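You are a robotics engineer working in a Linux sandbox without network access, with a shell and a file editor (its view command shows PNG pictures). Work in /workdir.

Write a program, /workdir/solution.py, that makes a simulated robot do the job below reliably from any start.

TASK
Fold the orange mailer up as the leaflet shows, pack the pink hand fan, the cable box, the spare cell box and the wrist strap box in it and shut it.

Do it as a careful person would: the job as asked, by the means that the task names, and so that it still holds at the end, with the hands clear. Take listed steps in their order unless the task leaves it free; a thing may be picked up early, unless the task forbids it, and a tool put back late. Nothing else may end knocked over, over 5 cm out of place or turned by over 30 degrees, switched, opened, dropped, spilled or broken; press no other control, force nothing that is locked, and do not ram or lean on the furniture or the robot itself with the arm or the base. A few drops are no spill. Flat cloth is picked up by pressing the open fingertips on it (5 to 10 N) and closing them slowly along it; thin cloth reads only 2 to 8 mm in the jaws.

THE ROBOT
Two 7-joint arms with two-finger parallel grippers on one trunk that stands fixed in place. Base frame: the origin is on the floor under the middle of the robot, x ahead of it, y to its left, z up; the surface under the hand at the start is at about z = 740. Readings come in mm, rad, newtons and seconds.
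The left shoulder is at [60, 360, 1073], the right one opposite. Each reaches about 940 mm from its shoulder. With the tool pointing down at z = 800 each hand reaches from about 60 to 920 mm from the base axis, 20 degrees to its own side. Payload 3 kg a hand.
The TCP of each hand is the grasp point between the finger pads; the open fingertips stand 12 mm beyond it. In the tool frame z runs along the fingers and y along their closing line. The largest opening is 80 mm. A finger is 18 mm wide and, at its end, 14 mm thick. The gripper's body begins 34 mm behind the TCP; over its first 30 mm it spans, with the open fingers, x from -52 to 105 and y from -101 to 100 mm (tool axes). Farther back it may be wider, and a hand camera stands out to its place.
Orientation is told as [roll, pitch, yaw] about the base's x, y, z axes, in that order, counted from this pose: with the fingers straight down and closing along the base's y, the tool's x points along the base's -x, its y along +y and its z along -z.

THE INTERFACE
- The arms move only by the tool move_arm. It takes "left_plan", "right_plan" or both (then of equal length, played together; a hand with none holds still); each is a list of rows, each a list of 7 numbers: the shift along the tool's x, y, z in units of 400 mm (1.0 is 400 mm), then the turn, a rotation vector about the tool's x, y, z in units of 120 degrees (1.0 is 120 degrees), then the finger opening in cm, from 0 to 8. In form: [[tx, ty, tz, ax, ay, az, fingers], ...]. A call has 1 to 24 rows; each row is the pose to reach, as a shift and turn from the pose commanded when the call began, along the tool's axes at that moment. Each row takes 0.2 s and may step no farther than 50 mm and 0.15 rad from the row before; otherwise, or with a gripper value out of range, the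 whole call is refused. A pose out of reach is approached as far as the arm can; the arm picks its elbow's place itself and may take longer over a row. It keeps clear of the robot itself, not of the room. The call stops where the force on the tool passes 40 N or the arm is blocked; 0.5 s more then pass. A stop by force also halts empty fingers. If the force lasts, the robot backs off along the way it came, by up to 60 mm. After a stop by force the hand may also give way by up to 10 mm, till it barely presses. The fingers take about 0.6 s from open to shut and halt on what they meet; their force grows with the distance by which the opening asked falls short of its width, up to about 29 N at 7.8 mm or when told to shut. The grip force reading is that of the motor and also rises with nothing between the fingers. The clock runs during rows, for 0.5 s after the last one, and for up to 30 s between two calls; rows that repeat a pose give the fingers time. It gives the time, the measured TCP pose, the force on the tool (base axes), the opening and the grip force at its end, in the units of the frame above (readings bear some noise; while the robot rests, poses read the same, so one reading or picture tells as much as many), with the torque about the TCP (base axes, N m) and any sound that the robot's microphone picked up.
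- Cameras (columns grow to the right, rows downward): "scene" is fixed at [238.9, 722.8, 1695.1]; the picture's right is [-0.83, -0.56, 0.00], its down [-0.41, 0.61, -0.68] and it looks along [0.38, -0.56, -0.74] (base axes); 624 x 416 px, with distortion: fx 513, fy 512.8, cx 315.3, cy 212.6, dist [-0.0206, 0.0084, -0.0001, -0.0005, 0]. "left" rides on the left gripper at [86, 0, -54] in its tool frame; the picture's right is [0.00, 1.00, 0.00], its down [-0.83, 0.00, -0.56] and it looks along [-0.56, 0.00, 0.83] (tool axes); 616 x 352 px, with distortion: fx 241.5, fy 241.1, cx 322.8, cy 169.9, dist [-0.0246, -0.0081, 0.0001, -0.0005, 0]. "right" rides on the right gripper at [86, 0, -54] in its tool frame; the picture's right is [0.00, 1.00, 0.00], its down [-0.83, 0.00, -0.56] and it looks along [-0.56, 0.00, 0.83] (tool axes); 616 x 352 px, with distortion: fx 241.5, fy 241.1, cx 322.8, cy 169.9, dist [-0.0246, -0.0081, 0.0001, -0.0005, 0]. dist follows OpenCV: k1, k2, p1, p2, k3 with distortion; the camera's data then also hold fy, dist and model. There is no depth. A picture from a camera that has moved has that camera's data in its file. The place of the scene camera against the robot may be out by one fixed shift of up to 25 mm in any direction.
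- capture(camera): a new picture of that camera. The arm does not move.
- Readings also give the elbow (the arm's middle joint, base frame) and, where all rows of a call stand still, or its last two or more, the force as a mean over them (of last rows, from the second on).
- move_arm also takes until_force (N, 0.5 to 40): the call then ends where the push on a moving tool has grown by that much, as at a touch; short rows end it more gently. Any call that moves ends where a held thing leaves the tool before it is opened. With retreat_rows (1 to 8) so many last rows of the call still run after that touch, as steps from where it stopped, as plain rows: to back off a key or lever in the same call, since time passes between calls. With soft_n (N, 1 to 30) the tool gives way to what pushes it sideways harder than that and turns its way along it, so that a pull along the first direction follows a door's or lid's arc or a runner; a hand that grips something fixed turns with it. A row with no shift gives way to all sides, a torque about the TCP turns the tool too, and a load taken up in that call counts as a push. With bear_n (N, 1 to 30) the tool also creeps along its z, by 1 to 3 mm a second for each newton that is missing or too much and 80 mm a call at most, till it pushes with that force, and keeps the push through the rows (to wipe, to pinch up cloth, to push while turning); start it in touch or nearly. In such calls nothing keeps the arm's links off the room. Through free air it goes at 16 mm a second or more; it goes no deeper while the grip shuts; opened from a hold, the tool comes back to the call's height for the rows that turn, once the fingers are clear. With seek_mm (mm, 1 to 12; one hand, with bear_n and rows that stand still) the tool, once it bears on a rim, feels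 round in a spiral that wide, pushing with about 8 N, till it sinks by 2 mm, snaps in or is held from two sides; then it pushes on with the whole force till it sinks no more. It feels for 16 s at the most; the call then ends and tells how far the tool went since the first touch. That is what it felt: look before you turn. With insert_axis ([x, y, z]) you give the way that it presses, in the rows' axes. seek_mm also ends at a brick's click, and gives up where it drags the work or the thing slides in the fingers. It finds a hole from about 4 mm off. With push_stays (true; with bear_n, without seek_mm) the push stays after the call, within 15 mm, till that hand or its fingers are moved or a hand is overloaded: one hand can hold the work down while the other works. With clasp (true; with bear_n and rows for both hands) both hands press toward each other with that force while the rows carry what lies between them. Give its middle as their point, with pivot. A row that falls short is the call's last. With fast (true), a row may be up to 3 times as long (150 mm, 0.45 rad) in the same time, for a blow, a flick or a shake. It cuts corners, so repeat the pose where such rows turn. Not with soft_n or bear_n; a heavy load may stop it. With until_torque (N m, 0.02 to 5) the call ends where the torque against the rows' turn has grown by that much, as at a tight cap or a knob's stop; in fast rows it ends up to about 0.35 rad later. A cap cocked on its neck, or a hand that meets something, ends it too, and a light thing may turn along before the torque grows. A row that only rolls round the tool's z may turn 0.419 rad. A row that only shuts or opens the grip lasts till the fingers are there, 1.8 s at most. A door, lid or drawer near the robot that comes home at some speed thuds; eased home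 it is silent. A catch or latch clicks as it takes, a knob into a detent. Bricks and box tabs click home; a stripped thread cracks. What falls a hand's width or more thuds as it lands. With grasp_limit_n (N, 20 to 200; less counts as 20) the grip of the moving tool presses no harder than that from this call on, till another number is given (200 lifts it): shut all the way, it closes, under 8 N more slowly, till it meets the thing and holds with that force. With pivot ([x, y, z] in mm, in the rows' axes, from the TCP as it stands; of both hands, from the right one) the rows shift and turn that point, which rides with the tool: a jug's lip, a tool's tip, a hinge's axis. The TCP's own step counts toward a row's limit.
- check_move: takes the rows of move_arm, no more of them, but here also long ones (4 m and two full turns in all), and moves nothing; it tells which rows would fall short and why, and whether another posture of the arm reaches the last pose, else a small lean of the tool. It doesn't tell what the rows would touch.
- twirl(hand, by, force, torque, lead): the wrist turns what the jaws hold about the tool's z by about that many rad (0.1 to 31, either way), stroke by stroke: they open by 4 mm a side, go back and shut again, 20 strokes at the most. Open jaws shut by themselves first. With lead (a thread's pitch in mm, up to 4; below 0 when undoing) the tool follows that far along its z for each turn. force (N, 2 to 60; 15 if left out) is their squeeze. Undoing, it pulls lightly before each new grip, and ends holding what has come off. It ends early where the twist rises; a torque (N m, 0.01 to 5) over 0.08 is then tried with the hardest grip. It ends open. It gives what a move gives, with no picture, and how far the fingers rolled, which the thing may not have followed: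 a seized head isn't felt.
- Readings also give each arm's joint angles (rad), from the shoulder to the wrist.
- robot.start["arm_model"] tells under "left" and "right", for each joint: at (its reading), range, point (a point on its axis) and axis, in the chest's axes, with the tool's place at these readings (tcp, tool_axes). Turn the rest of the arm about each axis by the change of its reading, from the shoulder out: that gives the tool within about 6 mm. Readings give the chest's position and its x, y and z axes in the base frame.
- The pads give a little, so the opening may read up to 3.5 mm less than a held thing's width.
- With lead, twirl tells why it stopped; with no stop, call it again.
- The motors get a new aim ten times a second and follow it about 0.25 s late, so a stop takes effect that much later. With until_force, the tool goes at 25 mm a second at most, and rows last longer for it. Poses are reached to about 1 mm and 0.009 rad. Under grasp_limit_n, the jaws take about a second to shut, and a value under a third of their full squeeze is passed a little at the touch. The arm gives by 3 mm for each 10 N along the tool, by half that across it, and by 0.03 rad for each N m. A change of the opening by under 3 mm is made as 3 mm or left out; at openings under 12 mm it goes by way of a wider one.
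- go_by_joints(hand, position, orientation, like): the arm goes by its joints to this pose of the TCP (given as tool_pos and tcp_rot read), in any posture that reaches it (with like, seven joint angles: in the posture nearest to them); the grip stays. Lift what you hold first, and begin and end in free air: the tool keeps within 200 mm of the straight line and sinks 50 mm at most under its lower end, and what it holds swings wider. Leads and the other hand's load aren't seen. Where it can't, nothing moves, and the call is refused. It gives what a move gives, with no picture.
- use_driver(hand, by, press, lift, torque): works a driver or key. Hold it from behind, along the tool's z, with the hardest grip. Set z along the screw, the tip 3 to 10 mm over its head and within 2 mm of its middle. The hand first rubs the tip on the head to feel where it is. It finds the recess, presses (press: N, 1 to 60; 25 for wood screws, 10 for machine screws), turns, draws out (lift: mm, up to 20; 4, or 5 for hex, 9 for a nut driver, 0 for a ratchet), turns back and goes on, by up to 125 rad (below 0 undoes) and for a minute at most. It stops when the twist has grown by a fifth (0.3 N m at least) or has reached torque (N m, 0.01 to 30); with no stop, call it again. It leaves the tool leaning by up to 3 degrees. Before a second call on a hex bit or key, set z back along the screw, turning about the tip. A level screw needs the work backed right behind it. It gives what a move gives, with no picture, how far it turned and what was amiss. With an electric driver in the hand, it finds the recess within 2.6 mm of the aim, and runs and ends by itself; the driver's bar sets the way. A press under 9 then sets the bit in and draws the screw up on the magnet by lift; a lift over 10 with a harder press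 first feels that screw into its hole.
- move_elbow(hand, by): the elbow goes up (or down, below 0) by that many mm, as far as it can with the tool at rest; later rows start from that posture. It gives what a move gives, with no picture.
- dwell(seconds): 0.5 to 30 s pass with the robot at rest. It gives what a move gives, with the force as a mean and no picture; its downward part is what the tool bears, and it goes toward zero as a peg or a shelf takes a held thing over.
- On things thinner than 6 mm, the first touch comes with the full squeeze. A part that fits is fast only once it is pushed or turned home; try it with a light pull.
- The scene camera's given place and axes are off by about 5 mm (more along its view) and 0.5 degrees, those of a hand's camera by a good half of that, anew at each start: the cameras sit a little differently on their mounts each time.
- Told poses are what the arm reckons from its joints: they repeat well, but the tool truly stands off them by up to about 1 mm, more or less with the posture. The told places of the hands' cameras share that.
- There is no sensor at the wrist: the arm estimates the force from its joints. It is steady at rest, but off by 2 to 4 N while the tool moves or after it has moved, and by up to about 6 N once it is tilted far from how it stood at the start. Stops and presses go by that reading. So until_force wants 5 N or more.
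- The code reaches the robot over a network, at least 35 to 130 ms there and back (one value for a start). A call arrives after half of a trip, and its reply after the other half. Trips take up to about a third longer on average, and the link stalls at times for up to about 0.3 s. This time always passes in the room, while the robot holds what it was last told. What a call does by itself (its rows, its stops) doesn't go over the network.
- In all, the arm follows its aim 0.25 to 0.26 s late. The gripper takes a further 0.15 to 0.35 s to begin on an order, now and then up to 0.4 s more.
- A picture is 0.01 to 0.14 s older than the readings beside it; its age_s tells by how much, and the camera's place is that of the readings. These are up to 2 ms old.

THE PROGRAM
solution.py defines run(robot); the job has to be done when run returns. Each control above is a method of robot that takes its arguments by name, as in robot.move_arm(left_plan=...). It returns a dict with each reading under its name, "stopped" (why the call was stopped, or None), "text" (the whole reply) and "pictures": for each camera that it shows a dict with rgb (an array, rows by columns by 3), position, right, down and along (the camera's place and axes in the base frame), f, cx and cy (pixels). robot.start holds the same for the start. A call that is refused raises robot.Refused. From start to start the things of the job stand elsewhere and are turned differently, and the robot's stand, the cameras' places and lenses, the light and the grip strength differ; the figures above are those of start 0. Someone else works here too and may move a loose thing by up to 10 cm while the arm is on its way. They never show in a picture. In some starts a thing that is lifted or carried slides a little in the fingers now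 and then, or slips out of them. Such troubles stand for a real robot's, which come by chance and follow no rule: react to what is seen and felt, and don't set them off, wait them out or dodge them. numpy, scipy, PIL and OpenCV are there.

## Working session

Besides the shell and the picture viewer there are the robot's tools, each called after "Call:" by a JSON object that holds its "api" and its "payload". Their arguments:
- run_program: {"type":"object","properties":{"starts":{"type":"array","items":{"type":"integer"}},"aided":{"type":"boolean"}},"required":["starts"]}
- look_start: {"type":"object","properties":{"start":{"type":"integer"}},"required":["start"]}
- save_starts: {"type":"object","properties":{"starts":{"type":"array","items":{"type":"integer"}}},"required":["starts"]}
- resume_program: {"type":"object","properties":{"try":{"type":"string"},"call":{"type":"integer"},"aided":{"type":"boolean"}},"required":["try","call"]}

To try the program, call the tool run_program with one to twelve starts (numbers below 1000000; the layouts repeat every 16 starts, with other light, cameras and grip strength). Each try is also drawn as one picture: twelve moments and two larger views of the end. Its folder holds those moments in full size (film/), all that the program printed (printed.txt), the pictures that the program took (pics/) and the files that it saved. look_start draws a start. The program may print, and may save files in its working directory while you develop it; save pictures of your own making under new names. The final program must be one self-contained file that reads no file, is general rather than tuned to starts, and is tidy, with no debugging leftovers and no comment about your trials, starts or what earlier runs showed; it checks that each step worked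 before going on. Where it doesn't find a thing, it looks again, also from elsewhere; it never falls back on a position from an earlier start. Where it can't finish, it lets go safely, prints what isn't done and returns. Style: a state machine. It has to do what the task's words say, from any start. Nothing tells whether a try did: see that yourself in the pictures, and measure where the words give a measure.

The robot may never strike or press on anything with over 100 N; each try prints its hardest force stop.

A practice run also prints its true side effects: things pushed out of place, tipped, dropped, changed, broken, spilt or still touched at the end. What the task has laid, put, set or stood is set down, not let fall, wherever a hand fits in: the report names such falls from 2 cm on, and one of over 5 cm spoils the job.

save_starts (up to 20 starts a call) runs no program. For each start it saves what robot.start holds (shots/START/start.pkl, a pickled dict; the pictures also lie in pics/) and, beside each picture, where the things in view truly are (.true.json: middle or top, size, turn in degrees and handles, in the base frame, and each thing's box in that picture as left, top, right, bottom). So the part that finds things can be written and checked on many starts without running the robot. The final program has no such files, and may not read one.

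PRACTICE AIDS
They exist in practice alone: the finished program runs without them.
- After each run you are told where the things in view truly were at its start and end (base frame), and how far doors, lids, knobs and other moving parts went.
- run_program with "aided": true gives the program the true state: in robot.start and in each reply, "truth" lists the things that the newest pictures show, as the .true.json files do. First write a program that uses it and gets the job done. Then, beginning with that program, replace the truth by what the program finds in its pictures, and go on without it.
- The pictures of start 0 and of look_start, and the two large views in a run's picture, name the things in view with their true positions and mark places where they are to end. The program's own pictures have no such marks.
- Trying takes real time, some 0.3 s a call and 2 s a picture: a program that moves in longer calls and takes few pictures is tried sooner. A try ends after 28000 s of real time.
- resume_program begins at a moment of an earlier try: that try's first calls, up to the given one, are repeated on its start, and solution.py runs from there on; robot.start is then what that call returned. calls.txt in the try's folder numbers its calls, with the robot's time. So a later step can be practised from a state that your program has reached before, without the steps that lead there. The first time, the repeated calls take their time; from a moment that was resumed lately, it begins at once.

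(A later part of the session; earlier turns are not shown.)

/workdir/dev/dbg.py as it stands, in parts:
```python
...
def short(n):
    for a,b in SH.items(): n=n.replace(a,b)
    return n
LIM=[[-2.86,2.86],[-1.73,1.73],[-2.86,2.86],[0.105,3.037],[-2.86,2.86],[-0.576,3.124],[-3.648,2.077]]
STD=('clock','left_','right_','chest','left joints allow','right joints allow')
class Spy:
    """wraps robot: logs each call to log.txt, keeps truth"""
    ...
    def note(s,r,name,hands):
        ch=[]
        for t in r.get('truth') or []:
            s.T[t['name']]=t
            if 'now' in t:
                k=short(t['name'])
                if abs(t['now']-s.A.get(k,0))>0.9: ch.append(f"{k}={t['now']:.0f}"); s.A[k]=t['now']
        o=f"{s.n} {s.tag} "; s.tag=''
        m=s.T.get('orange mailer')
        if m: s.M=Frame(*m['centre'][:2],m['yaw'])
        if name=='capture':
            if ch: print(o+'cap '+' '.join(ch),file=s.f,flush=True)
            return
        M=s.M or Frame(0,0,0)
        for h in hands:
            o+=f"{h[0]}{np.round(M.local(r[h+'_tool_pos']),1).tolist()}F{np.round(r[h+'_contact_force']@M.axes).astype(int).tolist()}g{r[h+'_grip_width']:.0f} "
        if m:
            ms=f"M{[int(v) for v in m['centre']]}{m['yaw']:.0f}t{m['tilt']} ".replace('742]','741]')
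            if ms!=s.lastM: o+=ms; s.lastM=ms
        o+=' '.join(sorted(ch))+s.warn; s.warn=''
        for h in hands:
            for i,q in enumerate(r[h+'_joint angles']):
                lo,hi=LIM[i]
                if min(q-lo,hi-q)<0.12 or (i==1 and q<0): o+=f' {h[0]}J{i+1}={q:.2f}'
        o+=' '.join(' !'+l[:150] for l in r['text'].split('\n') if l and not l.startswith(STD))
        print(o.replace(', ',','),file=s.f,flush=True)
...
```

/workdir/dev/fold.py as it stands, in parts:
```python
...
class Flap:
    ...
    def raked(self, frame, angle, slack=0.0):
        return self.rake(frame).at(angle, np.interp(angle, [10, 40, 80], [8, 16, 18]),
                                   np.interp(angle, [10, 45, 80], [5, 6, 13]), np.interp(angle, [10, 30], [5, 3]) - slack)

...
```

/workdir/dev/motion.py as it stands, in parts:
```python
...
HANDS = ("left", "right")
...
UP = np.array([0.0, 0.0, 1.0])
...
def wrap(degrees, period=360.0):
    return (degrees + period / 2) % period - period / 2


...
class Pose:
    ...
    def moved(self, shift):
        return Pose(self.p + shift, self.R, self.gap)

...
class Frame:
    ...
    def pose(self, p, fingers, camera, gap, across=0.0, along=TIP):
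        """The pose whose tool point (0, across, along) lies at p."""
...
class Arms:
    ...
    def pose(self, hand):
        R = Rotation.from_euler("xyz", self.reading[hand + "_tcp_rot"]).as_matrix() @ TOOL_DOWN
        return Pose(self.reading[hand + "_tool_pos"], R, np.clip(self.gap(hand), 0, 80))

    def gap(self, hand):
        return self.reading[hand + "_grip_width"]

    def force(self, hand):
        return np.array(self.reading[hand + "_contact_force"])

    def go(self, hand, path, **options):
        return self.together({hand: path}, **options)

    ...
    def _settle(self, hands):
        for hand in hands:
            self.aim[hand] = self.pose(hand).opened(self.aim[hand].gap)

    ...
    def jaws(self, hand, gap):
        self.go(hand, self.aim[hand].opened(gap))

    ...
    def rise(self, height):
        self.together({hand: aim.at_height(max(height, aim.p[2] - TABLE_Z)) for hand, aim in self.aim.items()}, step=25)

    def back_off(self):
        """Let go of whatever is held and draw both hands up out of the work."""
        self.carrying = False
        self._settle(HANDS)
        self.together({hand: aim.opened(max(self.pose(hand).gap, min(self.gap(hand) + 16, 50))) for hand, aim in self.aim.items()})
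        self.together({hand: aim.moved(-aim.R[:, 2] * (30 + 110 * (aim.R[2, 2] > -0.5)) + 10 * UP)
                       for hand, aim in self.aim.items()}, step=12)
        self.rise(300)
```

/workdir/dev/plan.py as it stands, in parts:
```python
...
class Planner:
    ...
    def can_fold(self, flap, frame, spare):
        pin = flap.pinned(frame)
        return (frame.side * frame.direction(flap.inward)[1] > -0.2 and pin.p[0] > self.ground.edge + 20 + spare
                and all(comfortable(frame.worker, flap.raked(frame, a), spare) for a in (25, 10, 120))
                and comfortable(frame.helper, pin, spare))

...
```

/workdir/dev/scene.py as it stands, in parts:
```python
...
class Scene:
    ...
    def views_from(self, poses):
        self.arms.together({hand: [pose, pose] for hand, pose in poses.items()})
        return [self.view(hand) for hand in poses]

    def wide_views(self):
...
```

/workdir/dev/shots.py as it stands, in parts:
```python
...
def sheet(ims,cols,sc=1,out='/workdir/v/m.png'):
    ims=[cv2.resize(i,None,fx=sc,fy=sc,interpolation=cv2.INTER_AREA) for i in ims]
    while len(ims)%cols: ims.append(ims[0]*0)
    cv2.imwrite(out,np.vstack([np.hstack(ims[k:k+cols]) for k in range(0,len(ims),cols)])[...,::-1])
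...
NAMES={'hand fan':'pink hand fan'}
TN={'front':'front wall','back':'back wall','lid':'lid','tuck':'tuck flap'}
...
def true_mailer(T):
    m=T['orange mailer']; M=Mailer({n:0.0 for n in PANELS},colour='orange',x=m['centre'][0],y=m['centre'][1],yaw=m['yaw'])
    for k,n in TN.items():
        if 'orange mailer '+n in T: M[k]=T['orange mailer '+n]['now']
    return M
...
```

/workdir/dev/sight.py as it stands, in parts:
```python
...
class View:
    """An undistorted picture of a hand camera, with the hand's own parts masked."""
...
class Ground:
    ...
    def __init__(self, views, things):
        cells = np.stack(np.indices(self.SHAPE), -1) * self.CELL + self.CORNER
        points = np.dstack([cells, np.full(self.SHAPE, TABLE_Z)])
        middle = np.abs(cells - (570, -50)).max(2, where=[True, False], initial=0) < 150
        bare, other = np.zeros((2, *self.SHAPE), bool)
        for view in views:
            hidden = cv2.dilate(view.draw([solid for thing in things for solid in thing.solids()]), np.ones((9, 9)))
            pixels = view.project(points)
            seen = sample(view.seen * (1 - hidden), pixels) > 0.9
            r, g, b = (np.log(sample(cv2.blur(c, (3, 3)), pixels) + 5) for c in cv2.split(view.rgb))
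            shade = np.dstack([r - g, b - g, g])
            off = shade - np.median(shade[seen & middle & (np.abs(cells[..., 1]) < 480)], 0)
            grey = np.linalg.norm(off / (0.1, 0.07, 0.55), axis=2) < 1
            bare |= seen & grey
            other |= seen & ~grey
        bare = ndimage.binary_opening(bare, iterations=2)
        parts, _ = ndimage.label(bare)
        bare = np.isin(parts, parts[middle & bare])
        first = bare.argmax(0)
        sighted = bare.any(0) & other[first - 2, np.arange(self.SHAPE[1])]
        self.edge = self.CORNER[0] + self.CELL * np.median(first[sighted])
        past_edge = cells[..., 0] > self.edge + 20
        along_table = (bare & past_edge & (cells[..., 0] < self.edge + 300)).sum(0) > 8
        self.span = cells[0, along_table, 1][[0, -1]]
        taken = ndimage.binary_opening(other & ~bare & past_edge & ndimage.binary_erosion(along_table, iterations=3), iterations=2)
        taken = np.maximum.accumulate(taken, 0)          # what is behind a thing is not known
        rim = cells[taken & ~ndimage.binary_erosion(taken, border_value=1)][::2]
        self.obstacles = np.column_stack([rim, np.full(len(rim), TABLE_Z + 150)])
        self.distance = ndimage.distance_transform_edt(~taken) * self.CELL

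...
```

View /workdir/v/m.png

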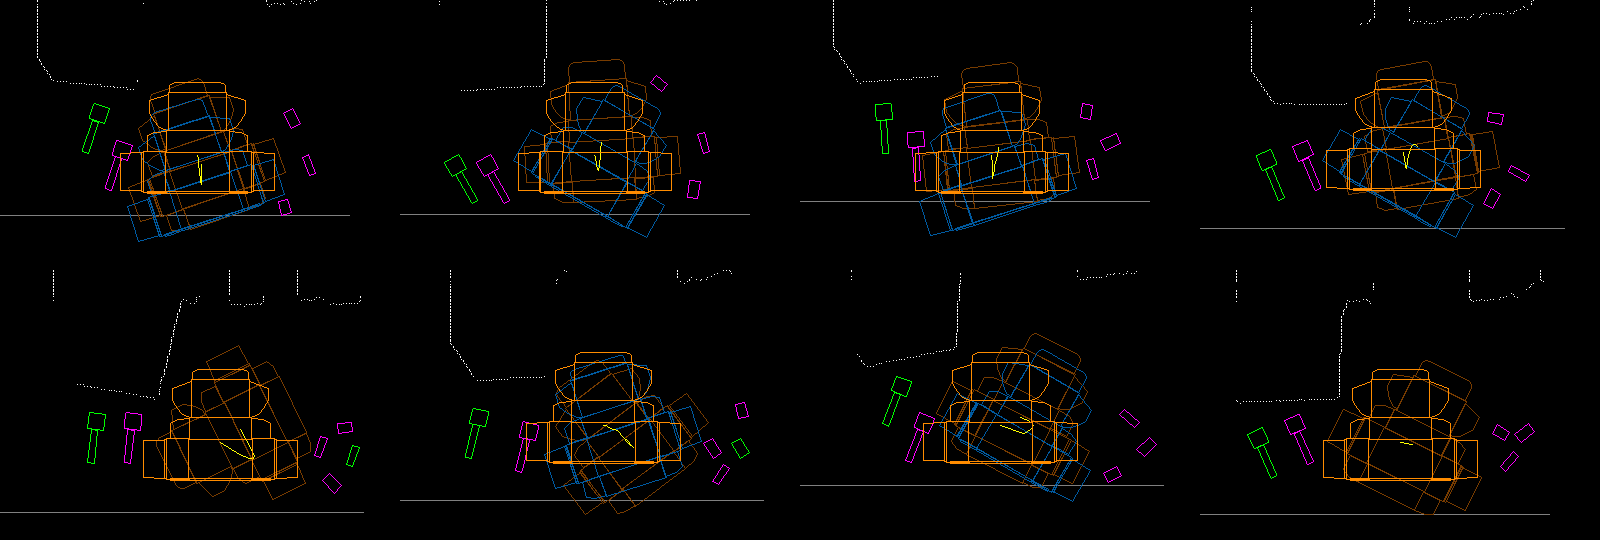

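```bash
cd /workdir/dev; python - <<'E'
p='sight.py'; s=open(p).read()
s=s.replace('''        along_table = (bare & past_edge & (cells[..., 0] < self.edge + 300)).sum(0) > 8
        self.span = cells[0, along_table, 1][[0, -1]]
        taken = ndimage.binary_opening(other & ~bare & past_edge & ndimage.binary_erosion(along_table, iterations=3), iterations=2)
''','''        self.span = cells[0, (bare & past_edge & (cells[..., 0] < self.edge + 400)).sum(0) > 8, 1][[0, -1]]
        on_table = past_edge & (cells[..., 1] > self.span[0] + 15) & (cells[..., 1] < self.span[1] - 15)
        taken = ndimage.binary_opening(other & ~bare & on_table, iterations=2)
        self.dbg = bare, other, taken
''')
open(p,'w').write(s)
E
rm /tmp/sc_*; python t5.py 054_start{16,17,18,19,20,21,22,23} >/dev/null; python - <<'E'
from shots import *
from job import *
class FA: pass
ims=[]
for s in range(16,24):
    g=pickle.load(open(f'/tmp/sc_054_start{s}.pkl','rb')).ground; b,o,t=g.dbg; print(g.span,end='')
    ims.append(np.dstack([t*120+(o&~b)*120,b*160,b*0]).astype(np.uint8)[::-1,::-1])
sheet(ims,4,1.2)
E
cat > wrap.py <<'E'
"debug wrapper: logs calls and truth, saves views and job states"
import sys,time,json
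sys.path.insert(0,'/workdir/dev')
import job as J, scene as S, motion
from dbg import *
from shots import true_mailer,fine_mailer,NAMES,TN
from functools import partial
OPT=dict(fix=False,stop=None,resume=None,maxrec=3)
def nm(k): return short(TN[k])
class DScene(S.Scene):
    def view(s,hand):
        spy=s.arms.robot; r=spy.capture(camera=hand); p=dict(r['pictures'][hand]); t=s.arms.pose(hand)
        pickle.dump(dict({k:v for k,v in p.items() if k!='rgb'},png=cv2.imencode('.png',p['rgb'])[1],cam=hand,T=dict(spy.T),tool=(t.p,t.R,t.gap),mount=s.mounts[hand].copy(),tag=sys._getframe(1).f_code.co_name if 'views_from' not in (sys._getframe(1).f_code.co_name,sys._getframe(2).f_code.co_name) else '',state=spy.state,
            mailer=dict(s.mailer or {}),expected=getattr(s,'exp',None)),open(f'view{spy.n:03d}.pkl','wb'))
        return S.View(p,t,s.mounts[hand])
    def track(s,expected):
        s.exp=dict(expected); spy=s.arms.robot
        try: super().track(expected)
        finally: s.exp=None
        m=s.mailer; o=f"  seen {m['x']:.0f},{m['y']:.0f},{m['yaw']:.0f} "
        if 'orange mailer' in spy.T:
            t=true_mailer(spy.T); e=[m['x']-t['x'],m['y']-t['y'],wrap(m['yaw']-t['yaw'])]
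            o+='err %.1f,%.1f,%.1f '%tuple(e)+' '.join(f"{nm(k)}={m[k]:.0f}/{t[k]:.0f}" for k in TN if k in expected or abs(m[k]-t[k])>12)
            if OPT['fix']:
                if np.hypot(*e[:2])>3.5 or abs(e[2])>1.5: m.update({k:t[k] for k in S.PLACE}); o+=' FIXPOSE'
                for k in TN:
                    if (m[k] or k in expected) and abs(m[k]-t[k])>5: m[k]=t[k]; o+=' FIX'+nm(k)
        else: o+=' '.join(f"{nm(k)}={m[k]:.0f}" for k in expected)
        print(o,file=spy.f,flush=True)
import cv2
class DJob(J.Job):
    def __init__(s,robot):
        super().__init__(robot); s.scene=DScene(s.arms)
    def run(s,state):
        spy=s.arms.robot; rec=0
        while state:
            name=getattr(state,'func',state).__name__; a=getattr(state,'args',())
            label=name+(f"({getattr(a[0],'name',a[0])})" if a else '')
            if name=='choose':
                sc=s.scene; pickle.dump(dict(scene={k:v for k,v in vars(sc).items() if k!='arms'},job={k:v for k,v in vars(s).items() if k not in('arms','scene','tries')},aim=s.arms.aim),open(f'state{spy.n:03d}.pkl','wb'))
            elif name!='check': print(f"## {spy.n} {label} t={s.arms.reading['clock']:.0f}",file=spy.f,flush=True)
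            if name not in('check','choose'): spy.state=label
            if OPT['stop'] and label.startswith(OPT['stop']): return
            try: state=state()
            except (StepFailed,spy.Refused) as e:
                print(f'## FAIL {label}: {e}',file=spy.f,flush=True); print('FAIL',label,str(e)[:70]); state=s.recover; rec+=1
                if rec>OPT['maxrec']: return
        print('## end',spy.n,file=spy.f,flush=True)
def run(robot):
    spy=Spy(robot); spy.Refused=robot.Refused; spy.state=''; job=DJob(spy)
    if OPT['resume']:
        tr,n=OPT['resume']; d=pickle.load(open(f'/workdir/runs/{tr}/state{n:03d}.pkl','rb')); spy.n=n
        vars(job.scene).update(d['scene']); vars(job).update(d['job']); job.arms.aim=d['aim']
        return job.run(job.choose)
    job.run(job.survey)
E
cat > ../solution.py <<'E'
import sys
sys.path.insert(0,'/workdir/dev')
from wrap import run,OPT
OPT.update(fix=True)
E
cat > s <<'E'
#!/bin/bash
# state summary of the runs of the last call (or of run number $1)
cd /workdir; n=${1:-$(ls runs|tail -1|cut -c1-3)}; for d in runs/${n}*; do echo "== $d"; grep -E '^(##|  seen)' $d/log.txt | sed 's/ t=[0-9]*//; s/^## //' | awk '/^  seen/{printf "%s\n",$0;next}{printf "%s |",$0}' | cut -c1-${2:-200}; echo; done
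E
chmod +x s
```

```text
[-525.  740.][-525.  740.][-525.  600.][-580.  715.][-575.  735.][-575.  715.][-575.  535.][-525.  740.]
```

View /workdir/v/m.png

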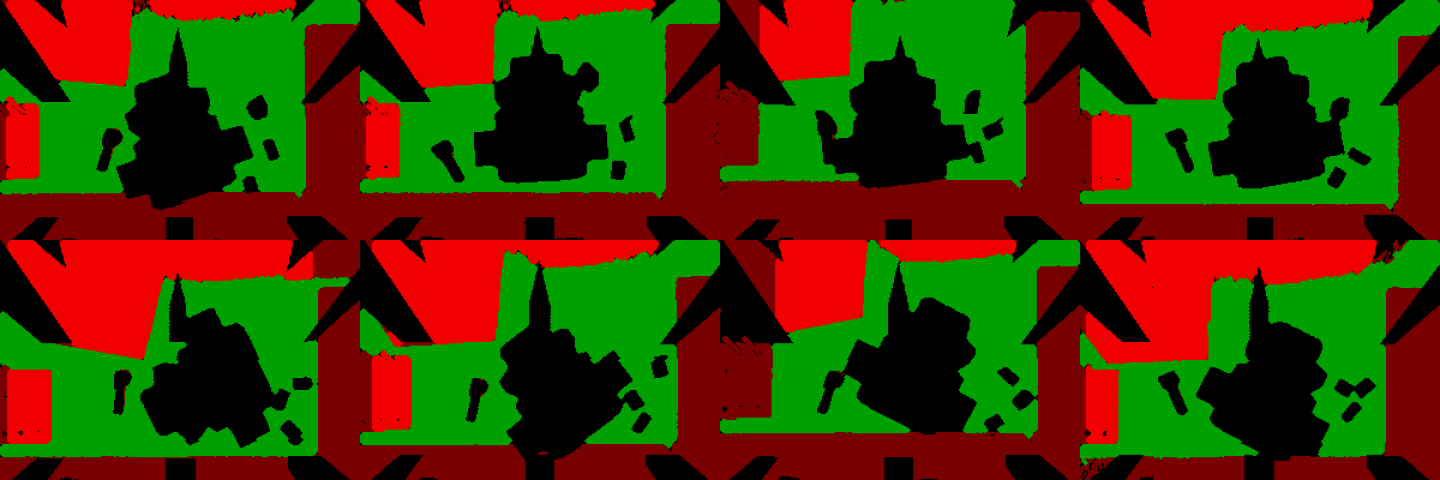

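Call:
{"api": "run_program", "payload": {"starts": [24], "aided": true}}

```text
start 24: the program ran to its end; ended at 87 s after 55 calls; force stops 2, the hardest at 41 N; side effects: sample box is still touched; picture: runs/057_start24/film.png
truly, at the start (base frame, mm): orange mailer middle [449.0, -10.0, 741.0], turned -107.0 degrees; pink hand fan middle [357.0, 358.0, 765.0], turned 38.0 degrees; orange mailer inside top [453.0, -12.0, 743.0], turned -107.0 degrees; cable box middle [349.0, -369.0, 750.0], turned -157.0 degrees; spare cell box middle [522.0, -360.0, 752.0], turned 44.0 degrees; wrist strap box middle [585.0, -467.0, 749.0], turned 107.0 degrees; orange mailer left back ear middle [590.0, 95.0, 741.0], turned to 0.0 degrees (shut 90.0, open 0.0); orange mailer back wall middle [551.0, -41.0, 741.0], turned to -0.0 degrees (shut 90.0, open 0.0); orange mailer left outer wall middle [492.0, 134.0, 741.0], turned to 0.0 degrees (shut 90.0, open 0.0); orange mailer left lid wing middle [690.0, 53.0, 741.0], turned to 0.0 degrees (shut 90.0, open 0.0); orange mailer left wall top middle [504.0, 173.0, 741.0], turned to 0.0 degrees (shut 90.0, open 0.0); orange mailer lid middle [651.0, -71.0, 741.0], turned to -0.0 degrees (shut 90.0, open 0.0); orange mailer left inner wall middle [516.0, 212.0, 741.0], turned to 0.0 degrees (shut 90.0, open 0.0); orange mailer left front ear middle [389.0, 155.0, 741.0], turned to -0.0 degrees (shut 90.0, open 0.0); orange mailer front wall middle [347.0, 20.0, 741.0], turned to 0.0 degrees (shut 90.0, open 0.0); orange mailer right inner wall middle [382.0, -233.0, 741.0], turned to 0.0 degrees (shut 90.0, open 0.0)
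truly, at the end (base frame, mm): orange mailer middle [491.0, -24.0, 741.0], turned -107.0 degrees; pink hand fan middle [357.0, 358.0, 765.0], turned 38.0 degrees; orange mailer inside top [495.0, -25.0, 743.0], turned -107.0 degrees; cable box middle [349.0, -369.0, 750.0], turned -157.0 degrees; spare cell box middle [522.0, -360.0, 752.0], turned 44.0 degrees; wrist strap box middle [585.0, -467.0, 749.0], turned 107.0 degrees; orange mailer back wall middle [593.0, -55.0, 742.0], turned to 0.0 degrees (shut 90.0, open 0.0); orange mailer front wall middle [416.0, -1.0, 778.0], turned to 75.4 degrees (shut 90.0, open 0.0); orange mailer right back ear middle [551.0, -190.0, 742.0], turned to 0.0 degrees (shut 90.0, open 0.0); orange mailer right outer wall middle [447.0, -169.0, 742.0], turned to 0.0 degrees (shut 90.0, open 0.0); orange mailer left front ear middle [457.0, 134.0, 776.0], turned to -1.0 degrees (shut 90.0, open 0.0); orange mailer lid middle [694.0, -86.0, 742.0], turned to -0.0 degrees (shut 90.0, open 0.0); orange mailer left back ear middle [633.0, 80.0, 742.0], turned to 0.0 degrees (shut 90.0, open 0.0); orange mailer right front ear middle [375.0, -136.0, 776.0], turned to -1.0 degrees (shut 90.0, open 0.0); orange mailer left outer wall middle [535.0, 120.0, 741.0], turned to 0.0 degrees (shut 90.0, open 0.0); orange mailer right wall top middle [435.0, -208.0, 742.0], turned to -0.0 degrees (shut 90.0, open 0.0)
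truly, parts that move: orange mailer left back ear turns from 90 (shut) to 0 (open) degrees: 0 at the start, 0 to 0 on the way, 0 at the end; orange mailer back wall turns from 90 (shut) to 0 (open) degrees: -0 at the start, -0 to -0 on the way, 0 at the end; orange mailer left outer wall turns from 90 (shut) to 0 (open) degrees: 0 at the start, 0 to 0 on the way, 0 at the end; orange mailer left lid wing turns from 90 (shut) to 0 (open) degrees: 0 at the start, 0 to 0 on the way, 0 at the end; orange mailer left wall top turns from 90 (shut) to 0 (open) degrees: 0 at the start, 0 to 0 on the way, 0 at the end; orange mailer lid turns from 90 (shut) to 0 (open) degrees: -0 at the start, -0 to -0 on the way, -0 at the end; orange mailer left inner wall turns from 90 (shut) to 0 (open) degrees: 0 at the start, 0 to 0 on the way, 0 at the end; orange mailer left front ear turns from 90 (shut) to 0 (open) degrees: -0 at the start, -3.9 to -0 on the way, -1 at the end
FAIL raise_flap(front) a pose was out of reach
FAIL raise_flap(front) stopped in row 2 (right hand): the force on the tool passed its limit 
FAIL raise_flap(front) a pose was out of reach
FAIL raise_flap(front) stopped in row 7 (right hand): the force on the tool passed its limit
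```

```bash
cd /workdir; dev/l | cut -c1-260
```

```text
runs/057_start24
0  l[-81.2,89.2,233.8]F[0,0,0]g80 r[289.5,132.6,281.5]F[0,0,0]g80 M[449,-10,741]-107t0  rJ2=-0.28
## 0 survey t=0
1  l[-215.2,-117.2,341.5]F[0,1,-1]g80 r[225.2,17.4,342.1]F[0,1,0]g80  lJ2=-0.59 rJ2=-0.60
4  l[-320.3,-23.4,271.4]F[1,2,1]g80 r[259.7,153.5,271.6]F[0,1,0]g80  lJ2=-0.23 rJ2=-0.18
7  l[-280.8,30.6,342.2]F[0,0,0]g80 r[197.3,176.8,341.9]F[-1,1,0]g80  lJ2=-0.15 rJ2=-0.12
10  l[-301.9,-48.8,271.6]F[0,2,2]g80 r[278.0,127.8,271.8]F[0,0,0]g80  lJ2=-0.33 rJ2=-0.28
  seen 450,-10,-107 err 1.3,0.1,0.4 
## 12 raise_flap(front) t=16
13  l[-11.5,-162.8,52.3]F[0,1,2]g50 r[11.3,51.6,45.5]F[-1,0,0]g80 
15  r[11.5,51.2,23.7]F[-1,0,0]g80 
16  r[11.5,51.4,17.2]F[-2,-1,24]g80 
17  l[-11.8,-162.3,17.4]F[-1,0,3]g50 
18  l[-11.7,-162.4,12.7]F[-3,2,10]g50 
19  l[-12.2,-154.2,13.2]F[0,0,1]g50 
20  l[-12.3,-153.6,13.1]F[1,-7,3]g50 
21  l[-13.5,-153.7,12.8]F[0,-13,4]g50 M[450,-11,741]-107t0 
22  l[-12.6,-152.7,18.3]F[-1,-12,-2]g50 M[451,-11,741]-107t0 F=7
23  l[-12.0,-36.6,58.0]F[1,-4,4]g50 M[452,-11,741]-107t0 F=135 !left hand out of reach,approached as far as the arm can: row 23 (row 23: the arm would meet the other arm; short by 7.0 mm and 0.0 rad)
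## FAIL raise_flap(front): a pose was out of reach
## 23 recover t=37
24  l[-12.0,-36.6,58.0]F[1,-4,4]g50 r[11.7,50.3,17.2]F[-2,3,23]g80 
25  l[-13.2,-66.7,95.3]F[0,2,0]g50 r[14.5,34.9,44.7]F[0,0,-1]g80 M[473,-18,741]-107t0 F=71
26  l[-13.2,-66.3,299.2]F[2,2,-1]g50 r[13.8,37.0,289.9]F[-2,0,0]g80  lJ2=-0.27
27  l[-303.1,-74.4,270.0]F[1,2,1]g80 r[279.5,102.7,260.8]F[0,1,0]g80  lJ2=-0.83 rJ2=-0.25
  seen 474,-17,-107 err 1.4,0.9,0.4 F=70/71
30  l[-302.8,-74.6,271.2]F[1,1,3]g80  lJ2=-0.26
## 30 raise_flap(front) t=48
31  l[-12.3,-121.0,105.2]F[2,1,2]g50 r[12.3,47.0,33.9]F[-1,1,0]g80  lJ2=-0.24
33  r[12.7,46.4,17.7]F[-1,-1,1]g80  !stops so far: 1,the hardest at 40 N  !stopped in row 2 (right hand): the force on the tool passed its limit at 40 N (the readings are from after the stop); the commanded pose is now the me
## FAIL raise_flap(front): stopped in row 2 (right hand): the force on the tool passed its limit at 40 N (the readings are from after the stop); the commanded pose is now the measured one
## 33 recover t=53
34  l[-12.6,-120.9,105.3]F[1,1,2]g50 r[12.8,46.5,17.8]F[-1,-1,0]g80  lJ2=-0.24 !stops so far: 1,the hardest at 40 N
35  l[-12.0,-130.5,143.9]F[0,2,0]g50 r[13.0,57.4,55.3]F[-1,0,0]g80  lJ2=-0.15 !stops so far: 1,the hardest at 40 N
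36  l[-12.6,-129.5,300.0]F[1,1,0]g50 r[12.3,57.9,300.0]F[-1,0,-1]g80  lJ2=-0.52 !stops so far: 1,the hardest at 40 N
37  l[-296.9,-68.5,272.1]F[2,1,2]g80 r[283.3,108.7,271.2]F[-1,1,-1]g80  lJ2=-0.26 rJ2=-0.26 !stops so far: 1,the hardest at 40 N
  seen 474,-17,-107 err 1.3,0.7,0.5 F=69/71
## 39 raise_flap(front) t=61
40  l[-11.4,-121.8,105.3]F[1,1,2]g50 r[10.7,51.8,45.4]F[-1,1,1]g80  !stops so far: 1,the hardest at 40 N
42  r[10.6,51.5,22.7]F[-2,1,0]g80  !stops so far: 1,the hardest at 40 N
43  r[10.6,50.8,17.2]F[-1,-3,24]g80  LOW11:cam !stops so far: 1,the hardest at 40 N
44  l[-12.0,-121.5,65.6]F[1,1,1]g50  !stops so far: 1,the hardest at 40 N
45  l[-12.5,-35.1,56.5]F[-1,-5,4]g50 F=136 Lfe=-3 Rfe=-3 !left hand out of reach,approached as far as the arm can: row 13 (row 13: the arm would meet the other arm; short by 6.0 mm and 0.0 rad)  !stops so far: 1,the hardest at 40 N
## FAIL raise_flap(front): a pose was out of reach
## 45 recover t=73
46  l[-12.5,-35.0,56.4]F[-1,-5,4]g50 r[10.6,50.9,17.2]F[-1,-2,24]g80  !stops so far: 1,the hardest at 40 N
47  l[-13.5,-61.9,93.7]F[1,0,-1]g50 r[13.6,40.4,44.5]F[-1,0,0]g80 M[491,-24,741]-107t0 F=76 Lfe=-1 Rfe=-1 !stops so far: 1,the hardest at 40 N
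48  l[-12.9,-62.8,299.1]F[1,1,-1]g50 r[13.1,41.9,288.6]F[-1,1,0]g80 F=76 lJ2=-0.25 !stops so far: 1,the hardest at 40 N
49  l[-297.7,-88.4,270.1]F[1,2,2]g80 r[285.1,89.4,260.7]F[-1,0,-1]g80  lJ2=-0.25 rJ2=-0.25 !stops so far: 1,the hardest at 40 N
  seen 492,-24,-107 err 1.5,0.5,0.2 F=74/76
## 51 raise_flap(front) t=80
52  l[-11.9,-114.2,104.7]F[1,1,2]g50 r[13.7,49.8,34.7]F[0,0,1]g80  !stops so far: 1,the hardest at 40 N
54  r[13.5,49.4,17.4]F[1,-4,13]g80  !stops so far: 1,the hardest at 40 N
55  r[13.6,49.9,17.5]F[2,-4,7]g80  LOW6:cam !stops so far: 2,the hardest at 41 N  !stopped in row 7 (right hand): the force on the tool passed its limit at 41 N (the readings are from after the stop); the commanded pose is now the me
## FAIL raise_flap(front): stopped in row 7 (right hand): the force on the tool passed its limit at 41 N (the readings are from after the stop); the commanded pose is now the measured one
```

```bash
cd /workdir/dev; python - <<'E'
p='motion.py'; s=open(p).read()
a=s.index('    def back_off')
s=s[:a]+'''    def back_off(self):
        """Let go of whatever is held and draw the hands out of the work, the one that presses last."""
        self.carrying = False
        for hand in sorted(HANDS, key=lambda hand: self.force(hand)[2]):
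            self.jaws(hand, max(self.pose(hand).gap, min(self.gap(hand) + 16, 50)))
            fingers = self.aim[hand].R[:, 2]
            self.go(hand, self.aim[hand].moved(10 * UP - fingers * (140 if fingers[2] > -0.5 else 45)), step=10)
        self.rise(300)

    def true_aims(self):
        """In free air each hand stands where it is told to, whatever stops have done to its aim."""
        self._settle([hand for hand in HANDS if np.linalg.norm(self.pose(hand).p - self.aim[hand].p) > 2.5])
'''
open(p,'w').write(s)
p='fold.py'; s=open(p).read()
s=s.replace("np.interp(angle, [10, 40, 80], [8, 16, 18])","np.interp(angle, [10, 40, 95, 148], [8, 16, 19, 35])")
open(p,'w').write(s)
p='plan.py'; s=open(p).read()
s=s.replace("for a in (25, 10, 120)","for a in (30, 10, flap.overbend)")
open(p,'w').write(s)
p='scene.py'; s=open(p).read()
s=s.replace('''in poses.items()})
        return [self.view''','''in poses.items()})
        self.arms.true_aims()
        return [self.view''')
open(p,'w').write(s)
p='dbg.py'; s=open(p).read()
s=s.replace("'right joints allow')","'right joints allow','stops so far')").replace("or (i==1 and q<0)","or (i==2 and abs(q)>1.2)")
open(p,'w').write(s)
E
```

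```text
(no output)
```

Call:
{"api": "run_program", "payload": {"starts": [24], "aided": true}}

```text
start 24: the program ran to its end; ended at 542 s after 285 calls; force stops 1, the hardest at 40 N; side effects: none; picture: runs/058_start24/film.png
truly, at the start (base frame, mm): orange mailer middle [449.0, -10.0, 741.0], turned -107.0 degrees; pink hand fan middle [357.0, 358.0, 765.0], turned 38.0 degrees; orange mailer inside top [453.0, -12.0, 743.0], turned -107.0 degrees; cable box middle [349.0, -369.0, 750.0], turned -157.0 degrees; spare cell box middle [522.0, -360.0, 752.0], turned 44.0 degrees; wrist strap box middle [585.0, -467.0, 749.0], turned 107.0 degrees; orange mailer left back ear middle [590.0, 95.0, 741.0], turned to 0.0 degrees (shut 90.0, open 0.0); orange mailer back wall middle [551.0, -41.0, 741.0], turned to -0.0 degrees (shut 90.0, open 0.0); orange mailer left outer wall middle [492.0, 134.0, 741.0], turned to 0.0 degrees (shut 90.0, open 0.0); orange mailer left lid wing middle [690.0, 53.0, 741.0], turned to 0.0 degrees (shut 90.0, open 0.0); orange mailer left wall top middle [504.0, 173.0, 741.0], turned to 0.0 degrees (shut 90.0, open 0.0); orange mailer lid middle [651.0, -71.0, 741.0], turned to -0.0 degrees (shut 90.0, open 0.0); orange mailer left inner wall middle [516.0, 212.0, 741.0], turned to 0.0 degrees (shut 90.0, open 0.0); orange mailer left front ear middle [389.0, 155.0, 741.0], turned to -0.0 degrees (shut 90.0, open 0.0); orange mailer front wall middle [347.0, 20.0, 741.0], turned to 0.0 degrees (shut 90.0, open 0.0); orange mailer right inner wall middle [382.0, -233.0, 741.0], turned to 0.0 degrees (shut 90.0, open 0.0)
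truly, at the end (base frame, mm): orange mailer middle [493.0, -36.0, 741.0], turned -90.0 degrees; pink hand fan middle [357.0, 358.0, 765.0], turned 38.0 degrees; orange mailer inside top [497.0, -36.0, 743.0], turned -90.0 degrees; cable box middle [349.0, -369.0, 750.0], turned -157.0 degrees; spare cell box middle [666.0, -376.0, 752.0], turned 44.0 degrees; wrist strap box middle [585.0, -467.0, 749.0], turned 107.0 degrees; orange mailer left lid wing middle [593.0, 95.0, 881.0], turned to -2.0 degrees (shut 90.0, open 0.0); orange mailer right lid wing middle [594.0, -166.0, 882.0], turned to -0.0 degrees (shut 90.0, open 0.0); orange mailer right inner wall middle [495.0, -210.0, 796.0], turned to 67.4 degrees (shut 90.0, open 0.0); orange mailer left inner wall middle [492.0, 196.0, 742.0], turned to 0.0 degrees (shut 90.0, open 0.0); orange mailer left wall top middle [492.0, 155.0, 742.0], turned to 0.2 degrees (shut 90.0, open 0.0); orange mailer right back ear middle [541.0, -153.0, 783.0], turned to 77.0 degrees (shut 90.0, open 0.0); orange mailer left back ear middle [539.0, 80.0, 783.0], turned to 77.9 degrees (shut 90.0, open 0.0); orange mailer right outer wall middle [494.0, -186.0, 750.0], turned to 12.8 degrees (shut 90.0, open 0.0); orange mailer right front ear middle [454.0, -152.0, 779.0], turned to 81.0 degrees (shut 90.0, open 0.0); orange mailer left front ear middle [452.0, 79.0, 779.0], turned to 80.0 degrees (shut 90.0, open 0.0)
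truly, parts that move: orange mailer left back ear turns from 90 (shut) to 0 (open) degrees: 0 at the start, -24.4 to 135.1 on the way, 77.9 at the end; orange mailer back wall turns from 90 (shut) to 0 (open) degrees: -0 at the start, -0 to 146.3 on the way, 77.7 at the end; orange mailer left outer wall turns from 90 (shut) to 0 (open) degrees: 0 at the start, -0.1 to 0.2 on the way, 0 at the end; orange mailer left lid wing turns from 90 (shut) to 0 (open) degrees: 0 at the start, -5.5 to 1.4 on the way, -2 at the end; orange mailer left wall top turns from 90 (shut) to 0 (open) degrees: 0 at the start, 0 to 0.2 on the way, 0.2 at the end; orange mailer lid turns from 90 (shut) to 0 (open) degrees: -0 at the start, -0.2 to 7.5 on the way, 0.2 at the end; orange mailer left inner wall turns from 90 (shut) to 0 (open) degrees: 0 at the start, 0 to 0 on the way, 0 at the end; orange mailer left front ear turns from 90 (shut) to 0 (open) degrees: -0 at the start, -21.7 to 138.7 on the way, 80 at the end
FAIL lock_side(1) stopped in row 5 (right hand): the force on the tool passed its limit 
FAIL lock_side(1) the fingers found no edge to push on
FAIL lock_side(1) the fingers found no edge to push on
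Not done
```

```bash
cd /workdir; dev/s; dev/l 2000| grep -E '!|HH|J[0-9]=' | cut -c1-220
```

```text
== runs/058_start24
0 survey |  seen 450,-10,-107 err 1.3,0.2,0.4 
12 raise_flap(front) |  seen 452,-10,-107 err 1.5,1.1,-0.0 F=84/86
30 move_mailer(front) |  seen 421,-20,-107 err 1.3,0.2,0.6 
41 raise_flap(tuck) |  seen 419,-18,-108 err 0.6,-0.1,0.3 tuck=69/68
60 move_mailer(front) |  seen 491,-41,-90 err 1.4,0.5,0.1 
71 clear_away(spare cell box) |  seen 491,-40,-90 err 1.2,0.9,0.1 
84 raise_back(1) |  seen 491,-39,-90 err 0.8,1.2,-0.0 B=83/137 lid=5/1 tuck=1/4 FIXB
107 turn_ears(1) |  seen 492,-39,-90 err 0.6,0.1,0.3 B=124/82 Rfe=81/81 Rbe=79/79 FIXB
132 turn_ears(-1) |  seen 493,-38,-90 err 0.8,1.2,0.4 Lfe=84/80 Lbe=84/78 FIXLbe
157 lock_side(1) |FAIL lock_side(1): stopped in row 5 (right hand): the force on the tool passed its limit at 40 N (the readings are from after the stop); the commanded pose is now the measured one |1
195 lock_side(1) |  seen 493,-36,-90 err 1.0,1.0,0.3 Rfe=79/81 Rbe=72/77 Rout=13/12 Rtop=5/37 Rin=98/68 FIXRtop FIXRin
233 lock_side(1) |FAIL lock_side(1): the fingers found no edge to push on |251 recover |  seen 493,-36,-89 err 0.5,1.3,0.6 Rfe=81/81 Rbe=76/77 Rout=10/13 Rtop=40/37 Rin=65/68 FIXLbe
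259 lock_side(1) |FAIL lock_side(1): the fingers found no edge to push on |277 recover |  seen 494,-35,-89 err 1.0,1.1,0.5 Rfe=80/81 Rbe=76/77 Rout=14/13 Rtop=3/37 Rin=99/67 FIXRtop FIXRin FIXLfe FIXL
285 give_up |end 285 |

23  l[-12.2,-31.3,47.1]F[0,-9,8]g50 M[451,-11,741]-107t0 F=143 Lfe=-17 Rfe=-17 lJ6=-0.47
24  l[-12.3,-30.6,46.1]F[2,-7,6]g50 r[11.1,51.0,17.2]F[-1,4,24]g80 F=144 Lfe=-22 Rfe=-22 lJ6=-0.47
26  l[-12.6,-124.0,130.2]F[1,3,0]g50 r[14.0,47.4,130.2]F[0,0,0]g80 M[450,-11,741]-107t0  lJ3=-1.29
27  l[-302.6,-50.8,271.1]F[1,2,0]g80 r[277.3,126.7,272.2]F[-1,1,0]g80  lJ3=-1.30
120  r[63.5,-25.2,55.8]F[1,2,-1]g20 M[491,-39,741]-90t0 Rfe=140 HH8:block/body
129  l[-303.5,19.8,271.6]F[2,1,2]g80 r[302.7,19.9,271.3]F[1,1,0]g80  rJ3=-1.30
145  l[-63.6,-26.3,56.5]F[-1,3,1]g20 B=83 Lfe=139 HH7:body/block
154  l[-303.1,19.6,271.7]F[0,1,2]g80 r[302.8,19.3,271.6]F[0,0,0]g80  lJ3=-1.31
170  r[201.5,-3.4,126.3]F[1,2,-1]g50 Rfe=86 Rin=18 Rout=45 Rtop=12 rJ3=1.22
171  l[-82.6,-69.5,45.3]F[0,-1,21]g3 r[201.7,-3.3,126.1]F[1,2,-1]g50  rJ3=1.22
175  r[49.4,-2.1,100.5]F[2,0,4]g34 B=80 Rbe=95 Rin=24 Rout=90 Rtop=62 HH3:wrist/body
179  r[100.8,-2.7,49.8]F[0,1,0]g27 Rbe=91 Rin=89 Rtop=68 !stopped in row 8 (right hand): the held thing left the tool; the commanded pose is now the measured one
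181  r[106.9,-2.4,50.1]F[0,2,-1]g18 M[493,-37,741]-89t0 Rbe=90 Rin=101 !stopped in row 2 (right hand): the held thing left the tool; the commanded pose is now the measured one
187  r[109.8,-1.6,48.0]F[-2,1,-1]g9 M[494,-38,741]-89t0  !stopped in row 5 (right hand): the force on the tool passed its limit at 40 N (the readings are from after the stop); the commanded pose is now the me
205  r[48.5,-1.4,98.6]F[0,0,1]g34 B=80 HH3:wrist/body
230  l[-303.2,21.3,271.5]F[2,0,0]g80 r[303.8,20.1,270.6]F[0,2,0]g80  rJ3=-1.26
```

```bash
cd /workdir; dev/l 2000| awk '$1>=157 && $1<=230' | cut -c1-130; echo; awk '$1>=17 && $1<=42' runs/047_start1/log.txt | cut -c1-130
```

```text
157  l[-303.4,19.3,271.0]F[1,0,2]g80 
158  l[-82.1,-69.5,114.9]F[0,2,1]g50 
160  l[-81.9,-68.9,56.5]F[1,1,1]g50 
161  l[-82.0,-68.9,56.6]F[1,2,1]g14 
162  l[-82.0,-68.4,45.5]F[2,0,3]g14 
163  l[-82.9,-68.5,45.8]F[3,1,3]g3 M[493,-39,741]-89t0 F=90
164  l[-82.9,-68.4,45.7]F[5,-2,25]g3 
165  r[285.7,-3.2,52.0]F[-1,1,0]g50 
166  r[286.0,-2.6,18.0]F[-1,2,0]g50 
167  r[285.7,-2.7,12.4]F[-1,0,6]g50 
168  r[280.3,-1.4,12.6]F[9,3,0]g50 
169  r[279.7,-3.5,18.9]F[12,2,2]g50 M[494,-38,741]-89t0 Rin=5 Rtop=5
170  r[201.5,-3.4,126.3]F[1,2,-1]g50 Rfe=86 Rin=18 Rout=45 Rtop=12 rJ3=1.22
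171  l[-82.6,-69.5,45.3]F[0,-1,21]g3 r[201.7,-3.3,126.1]F[1,2,-1]g50  rJ3=1.22
172  r[296.7,-3.9,111.0]F[-1,0,0]g50 M[493,-38,741]-89t0 Rin=8 Rout=16 Rtop=3
173  r[248.7,-3.1,55.8]F[0,1,0]g80 Rfe=81
174  r[77.1,-2.2,145.3]F[1,0,1]g45 Rbe=89 Rfe=90 Rin=15 Rout=88 Rtop=9
175  r[49.4,-2.1,100.5]F[2,0,4]g34 B=80 Rbe=95 Rin=24 Rout=90 Rtop=62 HH3:wrist/body
176  r[66.0,-1.9,96.3]F[0,1,2]g0 Rin=21 Rtop=67
177  r[96.4,-3.2,105.6]F[0,1,0]g78 Rbe=88 Rin=18 Rout=84 Rtop=61
178  r[89.8,-2.3,51.4]F[0,1,1]g50 B=82 Rbe=93 Rin=70 Rout=90 Rtop=66
179  r[100.8,-2.7,49.8]F[0,1,0]g27 Rbe=91 Rin=89 Rtop=68 !stopped in row 8 (right hand): the held thing left the tool; the command
180  l[-83.3,-68.2,44.7]F[-1,0,21]g3 r[100.7,-2.1,49.9]F[-1,-2,1]g27 
181  r[106.9,-2.4,50.1]F[0,2,-1]g18 M[493,-37,741]-89t0 Rbe=90 Rin=101 !stopped in row 2 (right hand): the held thing left the too
182  l[-82.3,-68.6,44.3]F[-2,0,23]g3 r[107.0,-2.4,50.0]F[0,2,-1]g18 
183  r[109.6,-2.2,50.9]F[-4,0,1]g9 M[493,-38,741]-89t0 Rin=114 Rtop=66
184  r[109.5,-1.6,50.2]F[3,-8,30]g9 
185  r[109.6,-1.2,48.3]F[1,-6,26]g9 
186  r[109.6,-0.7,47.6]F[0,-2,20]g9 
187  r[109.8,-1.6,48.0]F[-2,1,-1]g9 M[494,-38,741]-89t0  !stopped in row 5 (right hand): the force on the tool passed its limit at
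188  r[109.3,-1.0,48.0]F[-2,1,1]g25 M[493,-38,741]-89t0 Rin=106 Rtop=63
189  r[110.3,-4.6,102.0]F[1,0,-1]g25 M[493,-37,741]-89t0 Rbe=84 Rfe=88 Rin=70 Rout=60 Rtop=38
190  l[-83.2,-69.2,44.0]F[1,0,1]g19 M[494,-38,741]-89t0 F=86 Rfe=86
191  l[-88.0,-69.0,98.5]F[1,0,1]g19 Rin=71 Rout=58
192  l[-87.3,-68.3,300.4]F[1,1,-1]g19 r[110.2,-5.7,299.5]F[0,1,0]g25 Rbe=82 Rfe=84 Rin=68 Rout=51
193  l[-302.7,25.1,271.5]F[1,1,1]g80 r[303.3,13.0,270.3]F[-2,1,-1]g80 
196  l[-82.9,-69.1,114.1]F[1,1,2]g50 B=83
198  l[-83.3,-69.6,56.6]F[1,1,2]g50 
199  l[-83.3,-69.6,56.5]F[1,1,2]g14 
200  l[-83.3,-69.2,45.3]F[1,0,1]g14 
201  l[-82.0,-69.6,45.2]F[1,1,2]g3 M[493,-38,741]-90t0 F=90 Rfe=87
202  l[-82.0,-69.9,45.2]F[2,1,22]g3 B=82
203  r[248.2,0.9,55.6]F[0,0,0]g80 Rbe=81 Rout=50 Rtop=37
204  r[77.5,-1.5,144.8]F[1,0,-1]g45 Rbe=80
205  r[48.5,-1.4,98.6]F[0,0,1]g34 B=80 HH3:wrist/body
206  r[65.2,-1.1,95.9]F[-1,1,1]g0 
207  r[96.1,-2.1,104.6]F[-1,0,1]g78 Rfe=82 Rin=66 Rout=20 Rtop=35
208  r[89.8,-1.4,50.8]F[1,1,2]g49 Rfe=87 Rin=75 Rout=14 Rtop=38
209  r[99.9,-1.4,48.7]F[-1,1,1]g28 Rout=10
210  r[104.4,-1.4,49.3]F[-1,1,0]g18 Rin=72 Rout=9
211  r[109.5,-1.5,51.0]F[0,1,1]g10 Rout=11
212  r[109.2,-1.5,37.8]F[0,-2,2]g10 Rin=80 Rout=2 Rtop=40
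213  r[109.5,-1.4,38.1]F[0,1,2]g10 
214  r[109.3,-0.9,38.6]F[-1,1,-1]g10 B=78 Rin=79 Rout=3
215  r[109.6,-1.1,38.4]F[-1,0,1]g10 Rbe=78
216  r[109.5,-1.2,38.5]F[-1,1,0]g10 
217  r[109.7,-1.1,38.3]F[-1,2,0]g10 Rout=2
218  r[109.6,-1.2,38.5]F[0,0,0]g10 Rbe=77
219  r[109.7,-1.5,37.7]F[-1,0,0]g14 Rfe=85
220  r[109.5,-1.1,36.6]F[-1,0,0]g14 Rout=0
221  r[109.3,-1.1,51.5]F[-1,1,0]g36 Rfe=81 Rin=70 Rout=10 Rtop=38
222  r[109.4,-1.0,51.4]F[-1,1,0]g36 
223  r[109.8,-0.4,51.6]F[0,0,2]g36 M[492,-38,741]-90t0 
224  r[278.7,-27.9,161.2]F[-1,0,0]g36 Rin=68 Rtop=37
225  l[-81.5,-69.4,44.0]F[1,1,0]g30 M[492,-37,741]-90t0 F=87
226  l[-81.3,-69.0,50.6]F[2,1,1]g30 
227  l[-81.0,-69.3,50.5]F[2,2,0]g30 
228  l[-81.7,-68.1,50.8]F[1,0,0]g30 
229  l[-240.1,-75.6,181.4]F[3,2,1]g30 Rout=12
230  l[-303.2,21.3,271.5]F[2,0,0]g80 r[303.8,20.1,270.6]F[0,2,0]g80  rJ3=-1.26

17  r[250.2,1.3,56.6]F[-1,0,1]g80 Rfe=81 Rout=22
18  r[180.2,-0.5,113.2]F[0,0,-1]g63 Rfe=86 Rin=4 Rout=45 Rtop=4
19  r[131.2,-0.6,142.1]F[-1,1,-1]g45 Rbe=84 Rfe=88 Rin=6 Rout=69 Rtop=6
20  r[79.0,-1.6,145.9]F[1,1,0]g45 Rbe=90 Rfe=90 Rin=8 Rout=90 Rtop=9
21  r[64.0,-1.4,127.4]F[3,1,2]g35 Rbe=93 Rin=14 Rtop=33
22  r[55.2,-1.2,114.3]F[0,0,3]g34 B=78 Rbe=95 Rtop=52 HH7:wrist/body
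23  r[50.7,-1.6,101.0]F[1,0,5]g34 Rbe=98 Rin=20 Rtop=63 HH3:wrist/body
24  r[67.4,-0.8,97.4]F[-2,1,3]g0 B=79 Rtop=64
25  r[98.5,-1.0,106.1]F[-1,0,1]g78 Rbe=89 Rin=17 Rout=86 Rtop=60
27  r[91.5,-0.9,51.5]F[-2,1,2]g50 B=80 Rin=82 Rout=88 Rtop=55
28  r[102.4,-0.0,51.2]F[-4,0,1]g29 Rin=105 Rout=89 Rtop=51 !stopped in row 8 (right hand): the held thing left the tool; the comma
29  l[-81.5,-69.1,43.2]F[3,-2,17]g3 r[101.4,-0.8,49.3]F[-1,2,2]g29 B=82 Rtop=52
30  r[107.7,-0.1,49.6]F[-2,1,-1]g18 B=82 Rin=118 !stopped in row 2 (right hand): the held thing left the tool; the commanded pose 
31  l[-81.5,-69.1,43.2]F[4,1,16]g3 r[106.5,-0.7,49.8]F[-1,1,0]g18 Rin=116
32  r[109.8,-1.3,50.6]F[-6,1,1]g9 Rbe=90 Rin=120 Rout=90 Rtop=59
33  r[109.8,-1.1,47.3]F[0,-4,25]g10 Rin=114 Rtop=65
34  r[109.7,-0.5,46.0]F[0,-1,23]g10 B=84 Rin=102 Rtop=78
35  r[110.0,0.1,45.0]F[0,1,18]g10 B=88 Rin=95 Rtop=86 !heard: click,click
36  r[111.1,0.1,45.2]F[0,0,0]g14 M[503,10,741]-90t0 Rtop=85
37  r[110.5,-0.6,44.8]F[-1,1,20]g14 M[504,10,741]-90t0 Rin=92 Rtop=89
38  l[-80.9,-70.0,43.2]F[2,0,17]g3 r[110.5,-0.6,44.8]F[-1,1,20]g14 
40  r[112.9,-1.7,51.4]F[-1,1,0]g36 
41  r[112.7,-1.8,51.6]F[-1,1,0]g36 
42  r[112.7,-1.9,51.2]F[-1,0,0]g36 
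```

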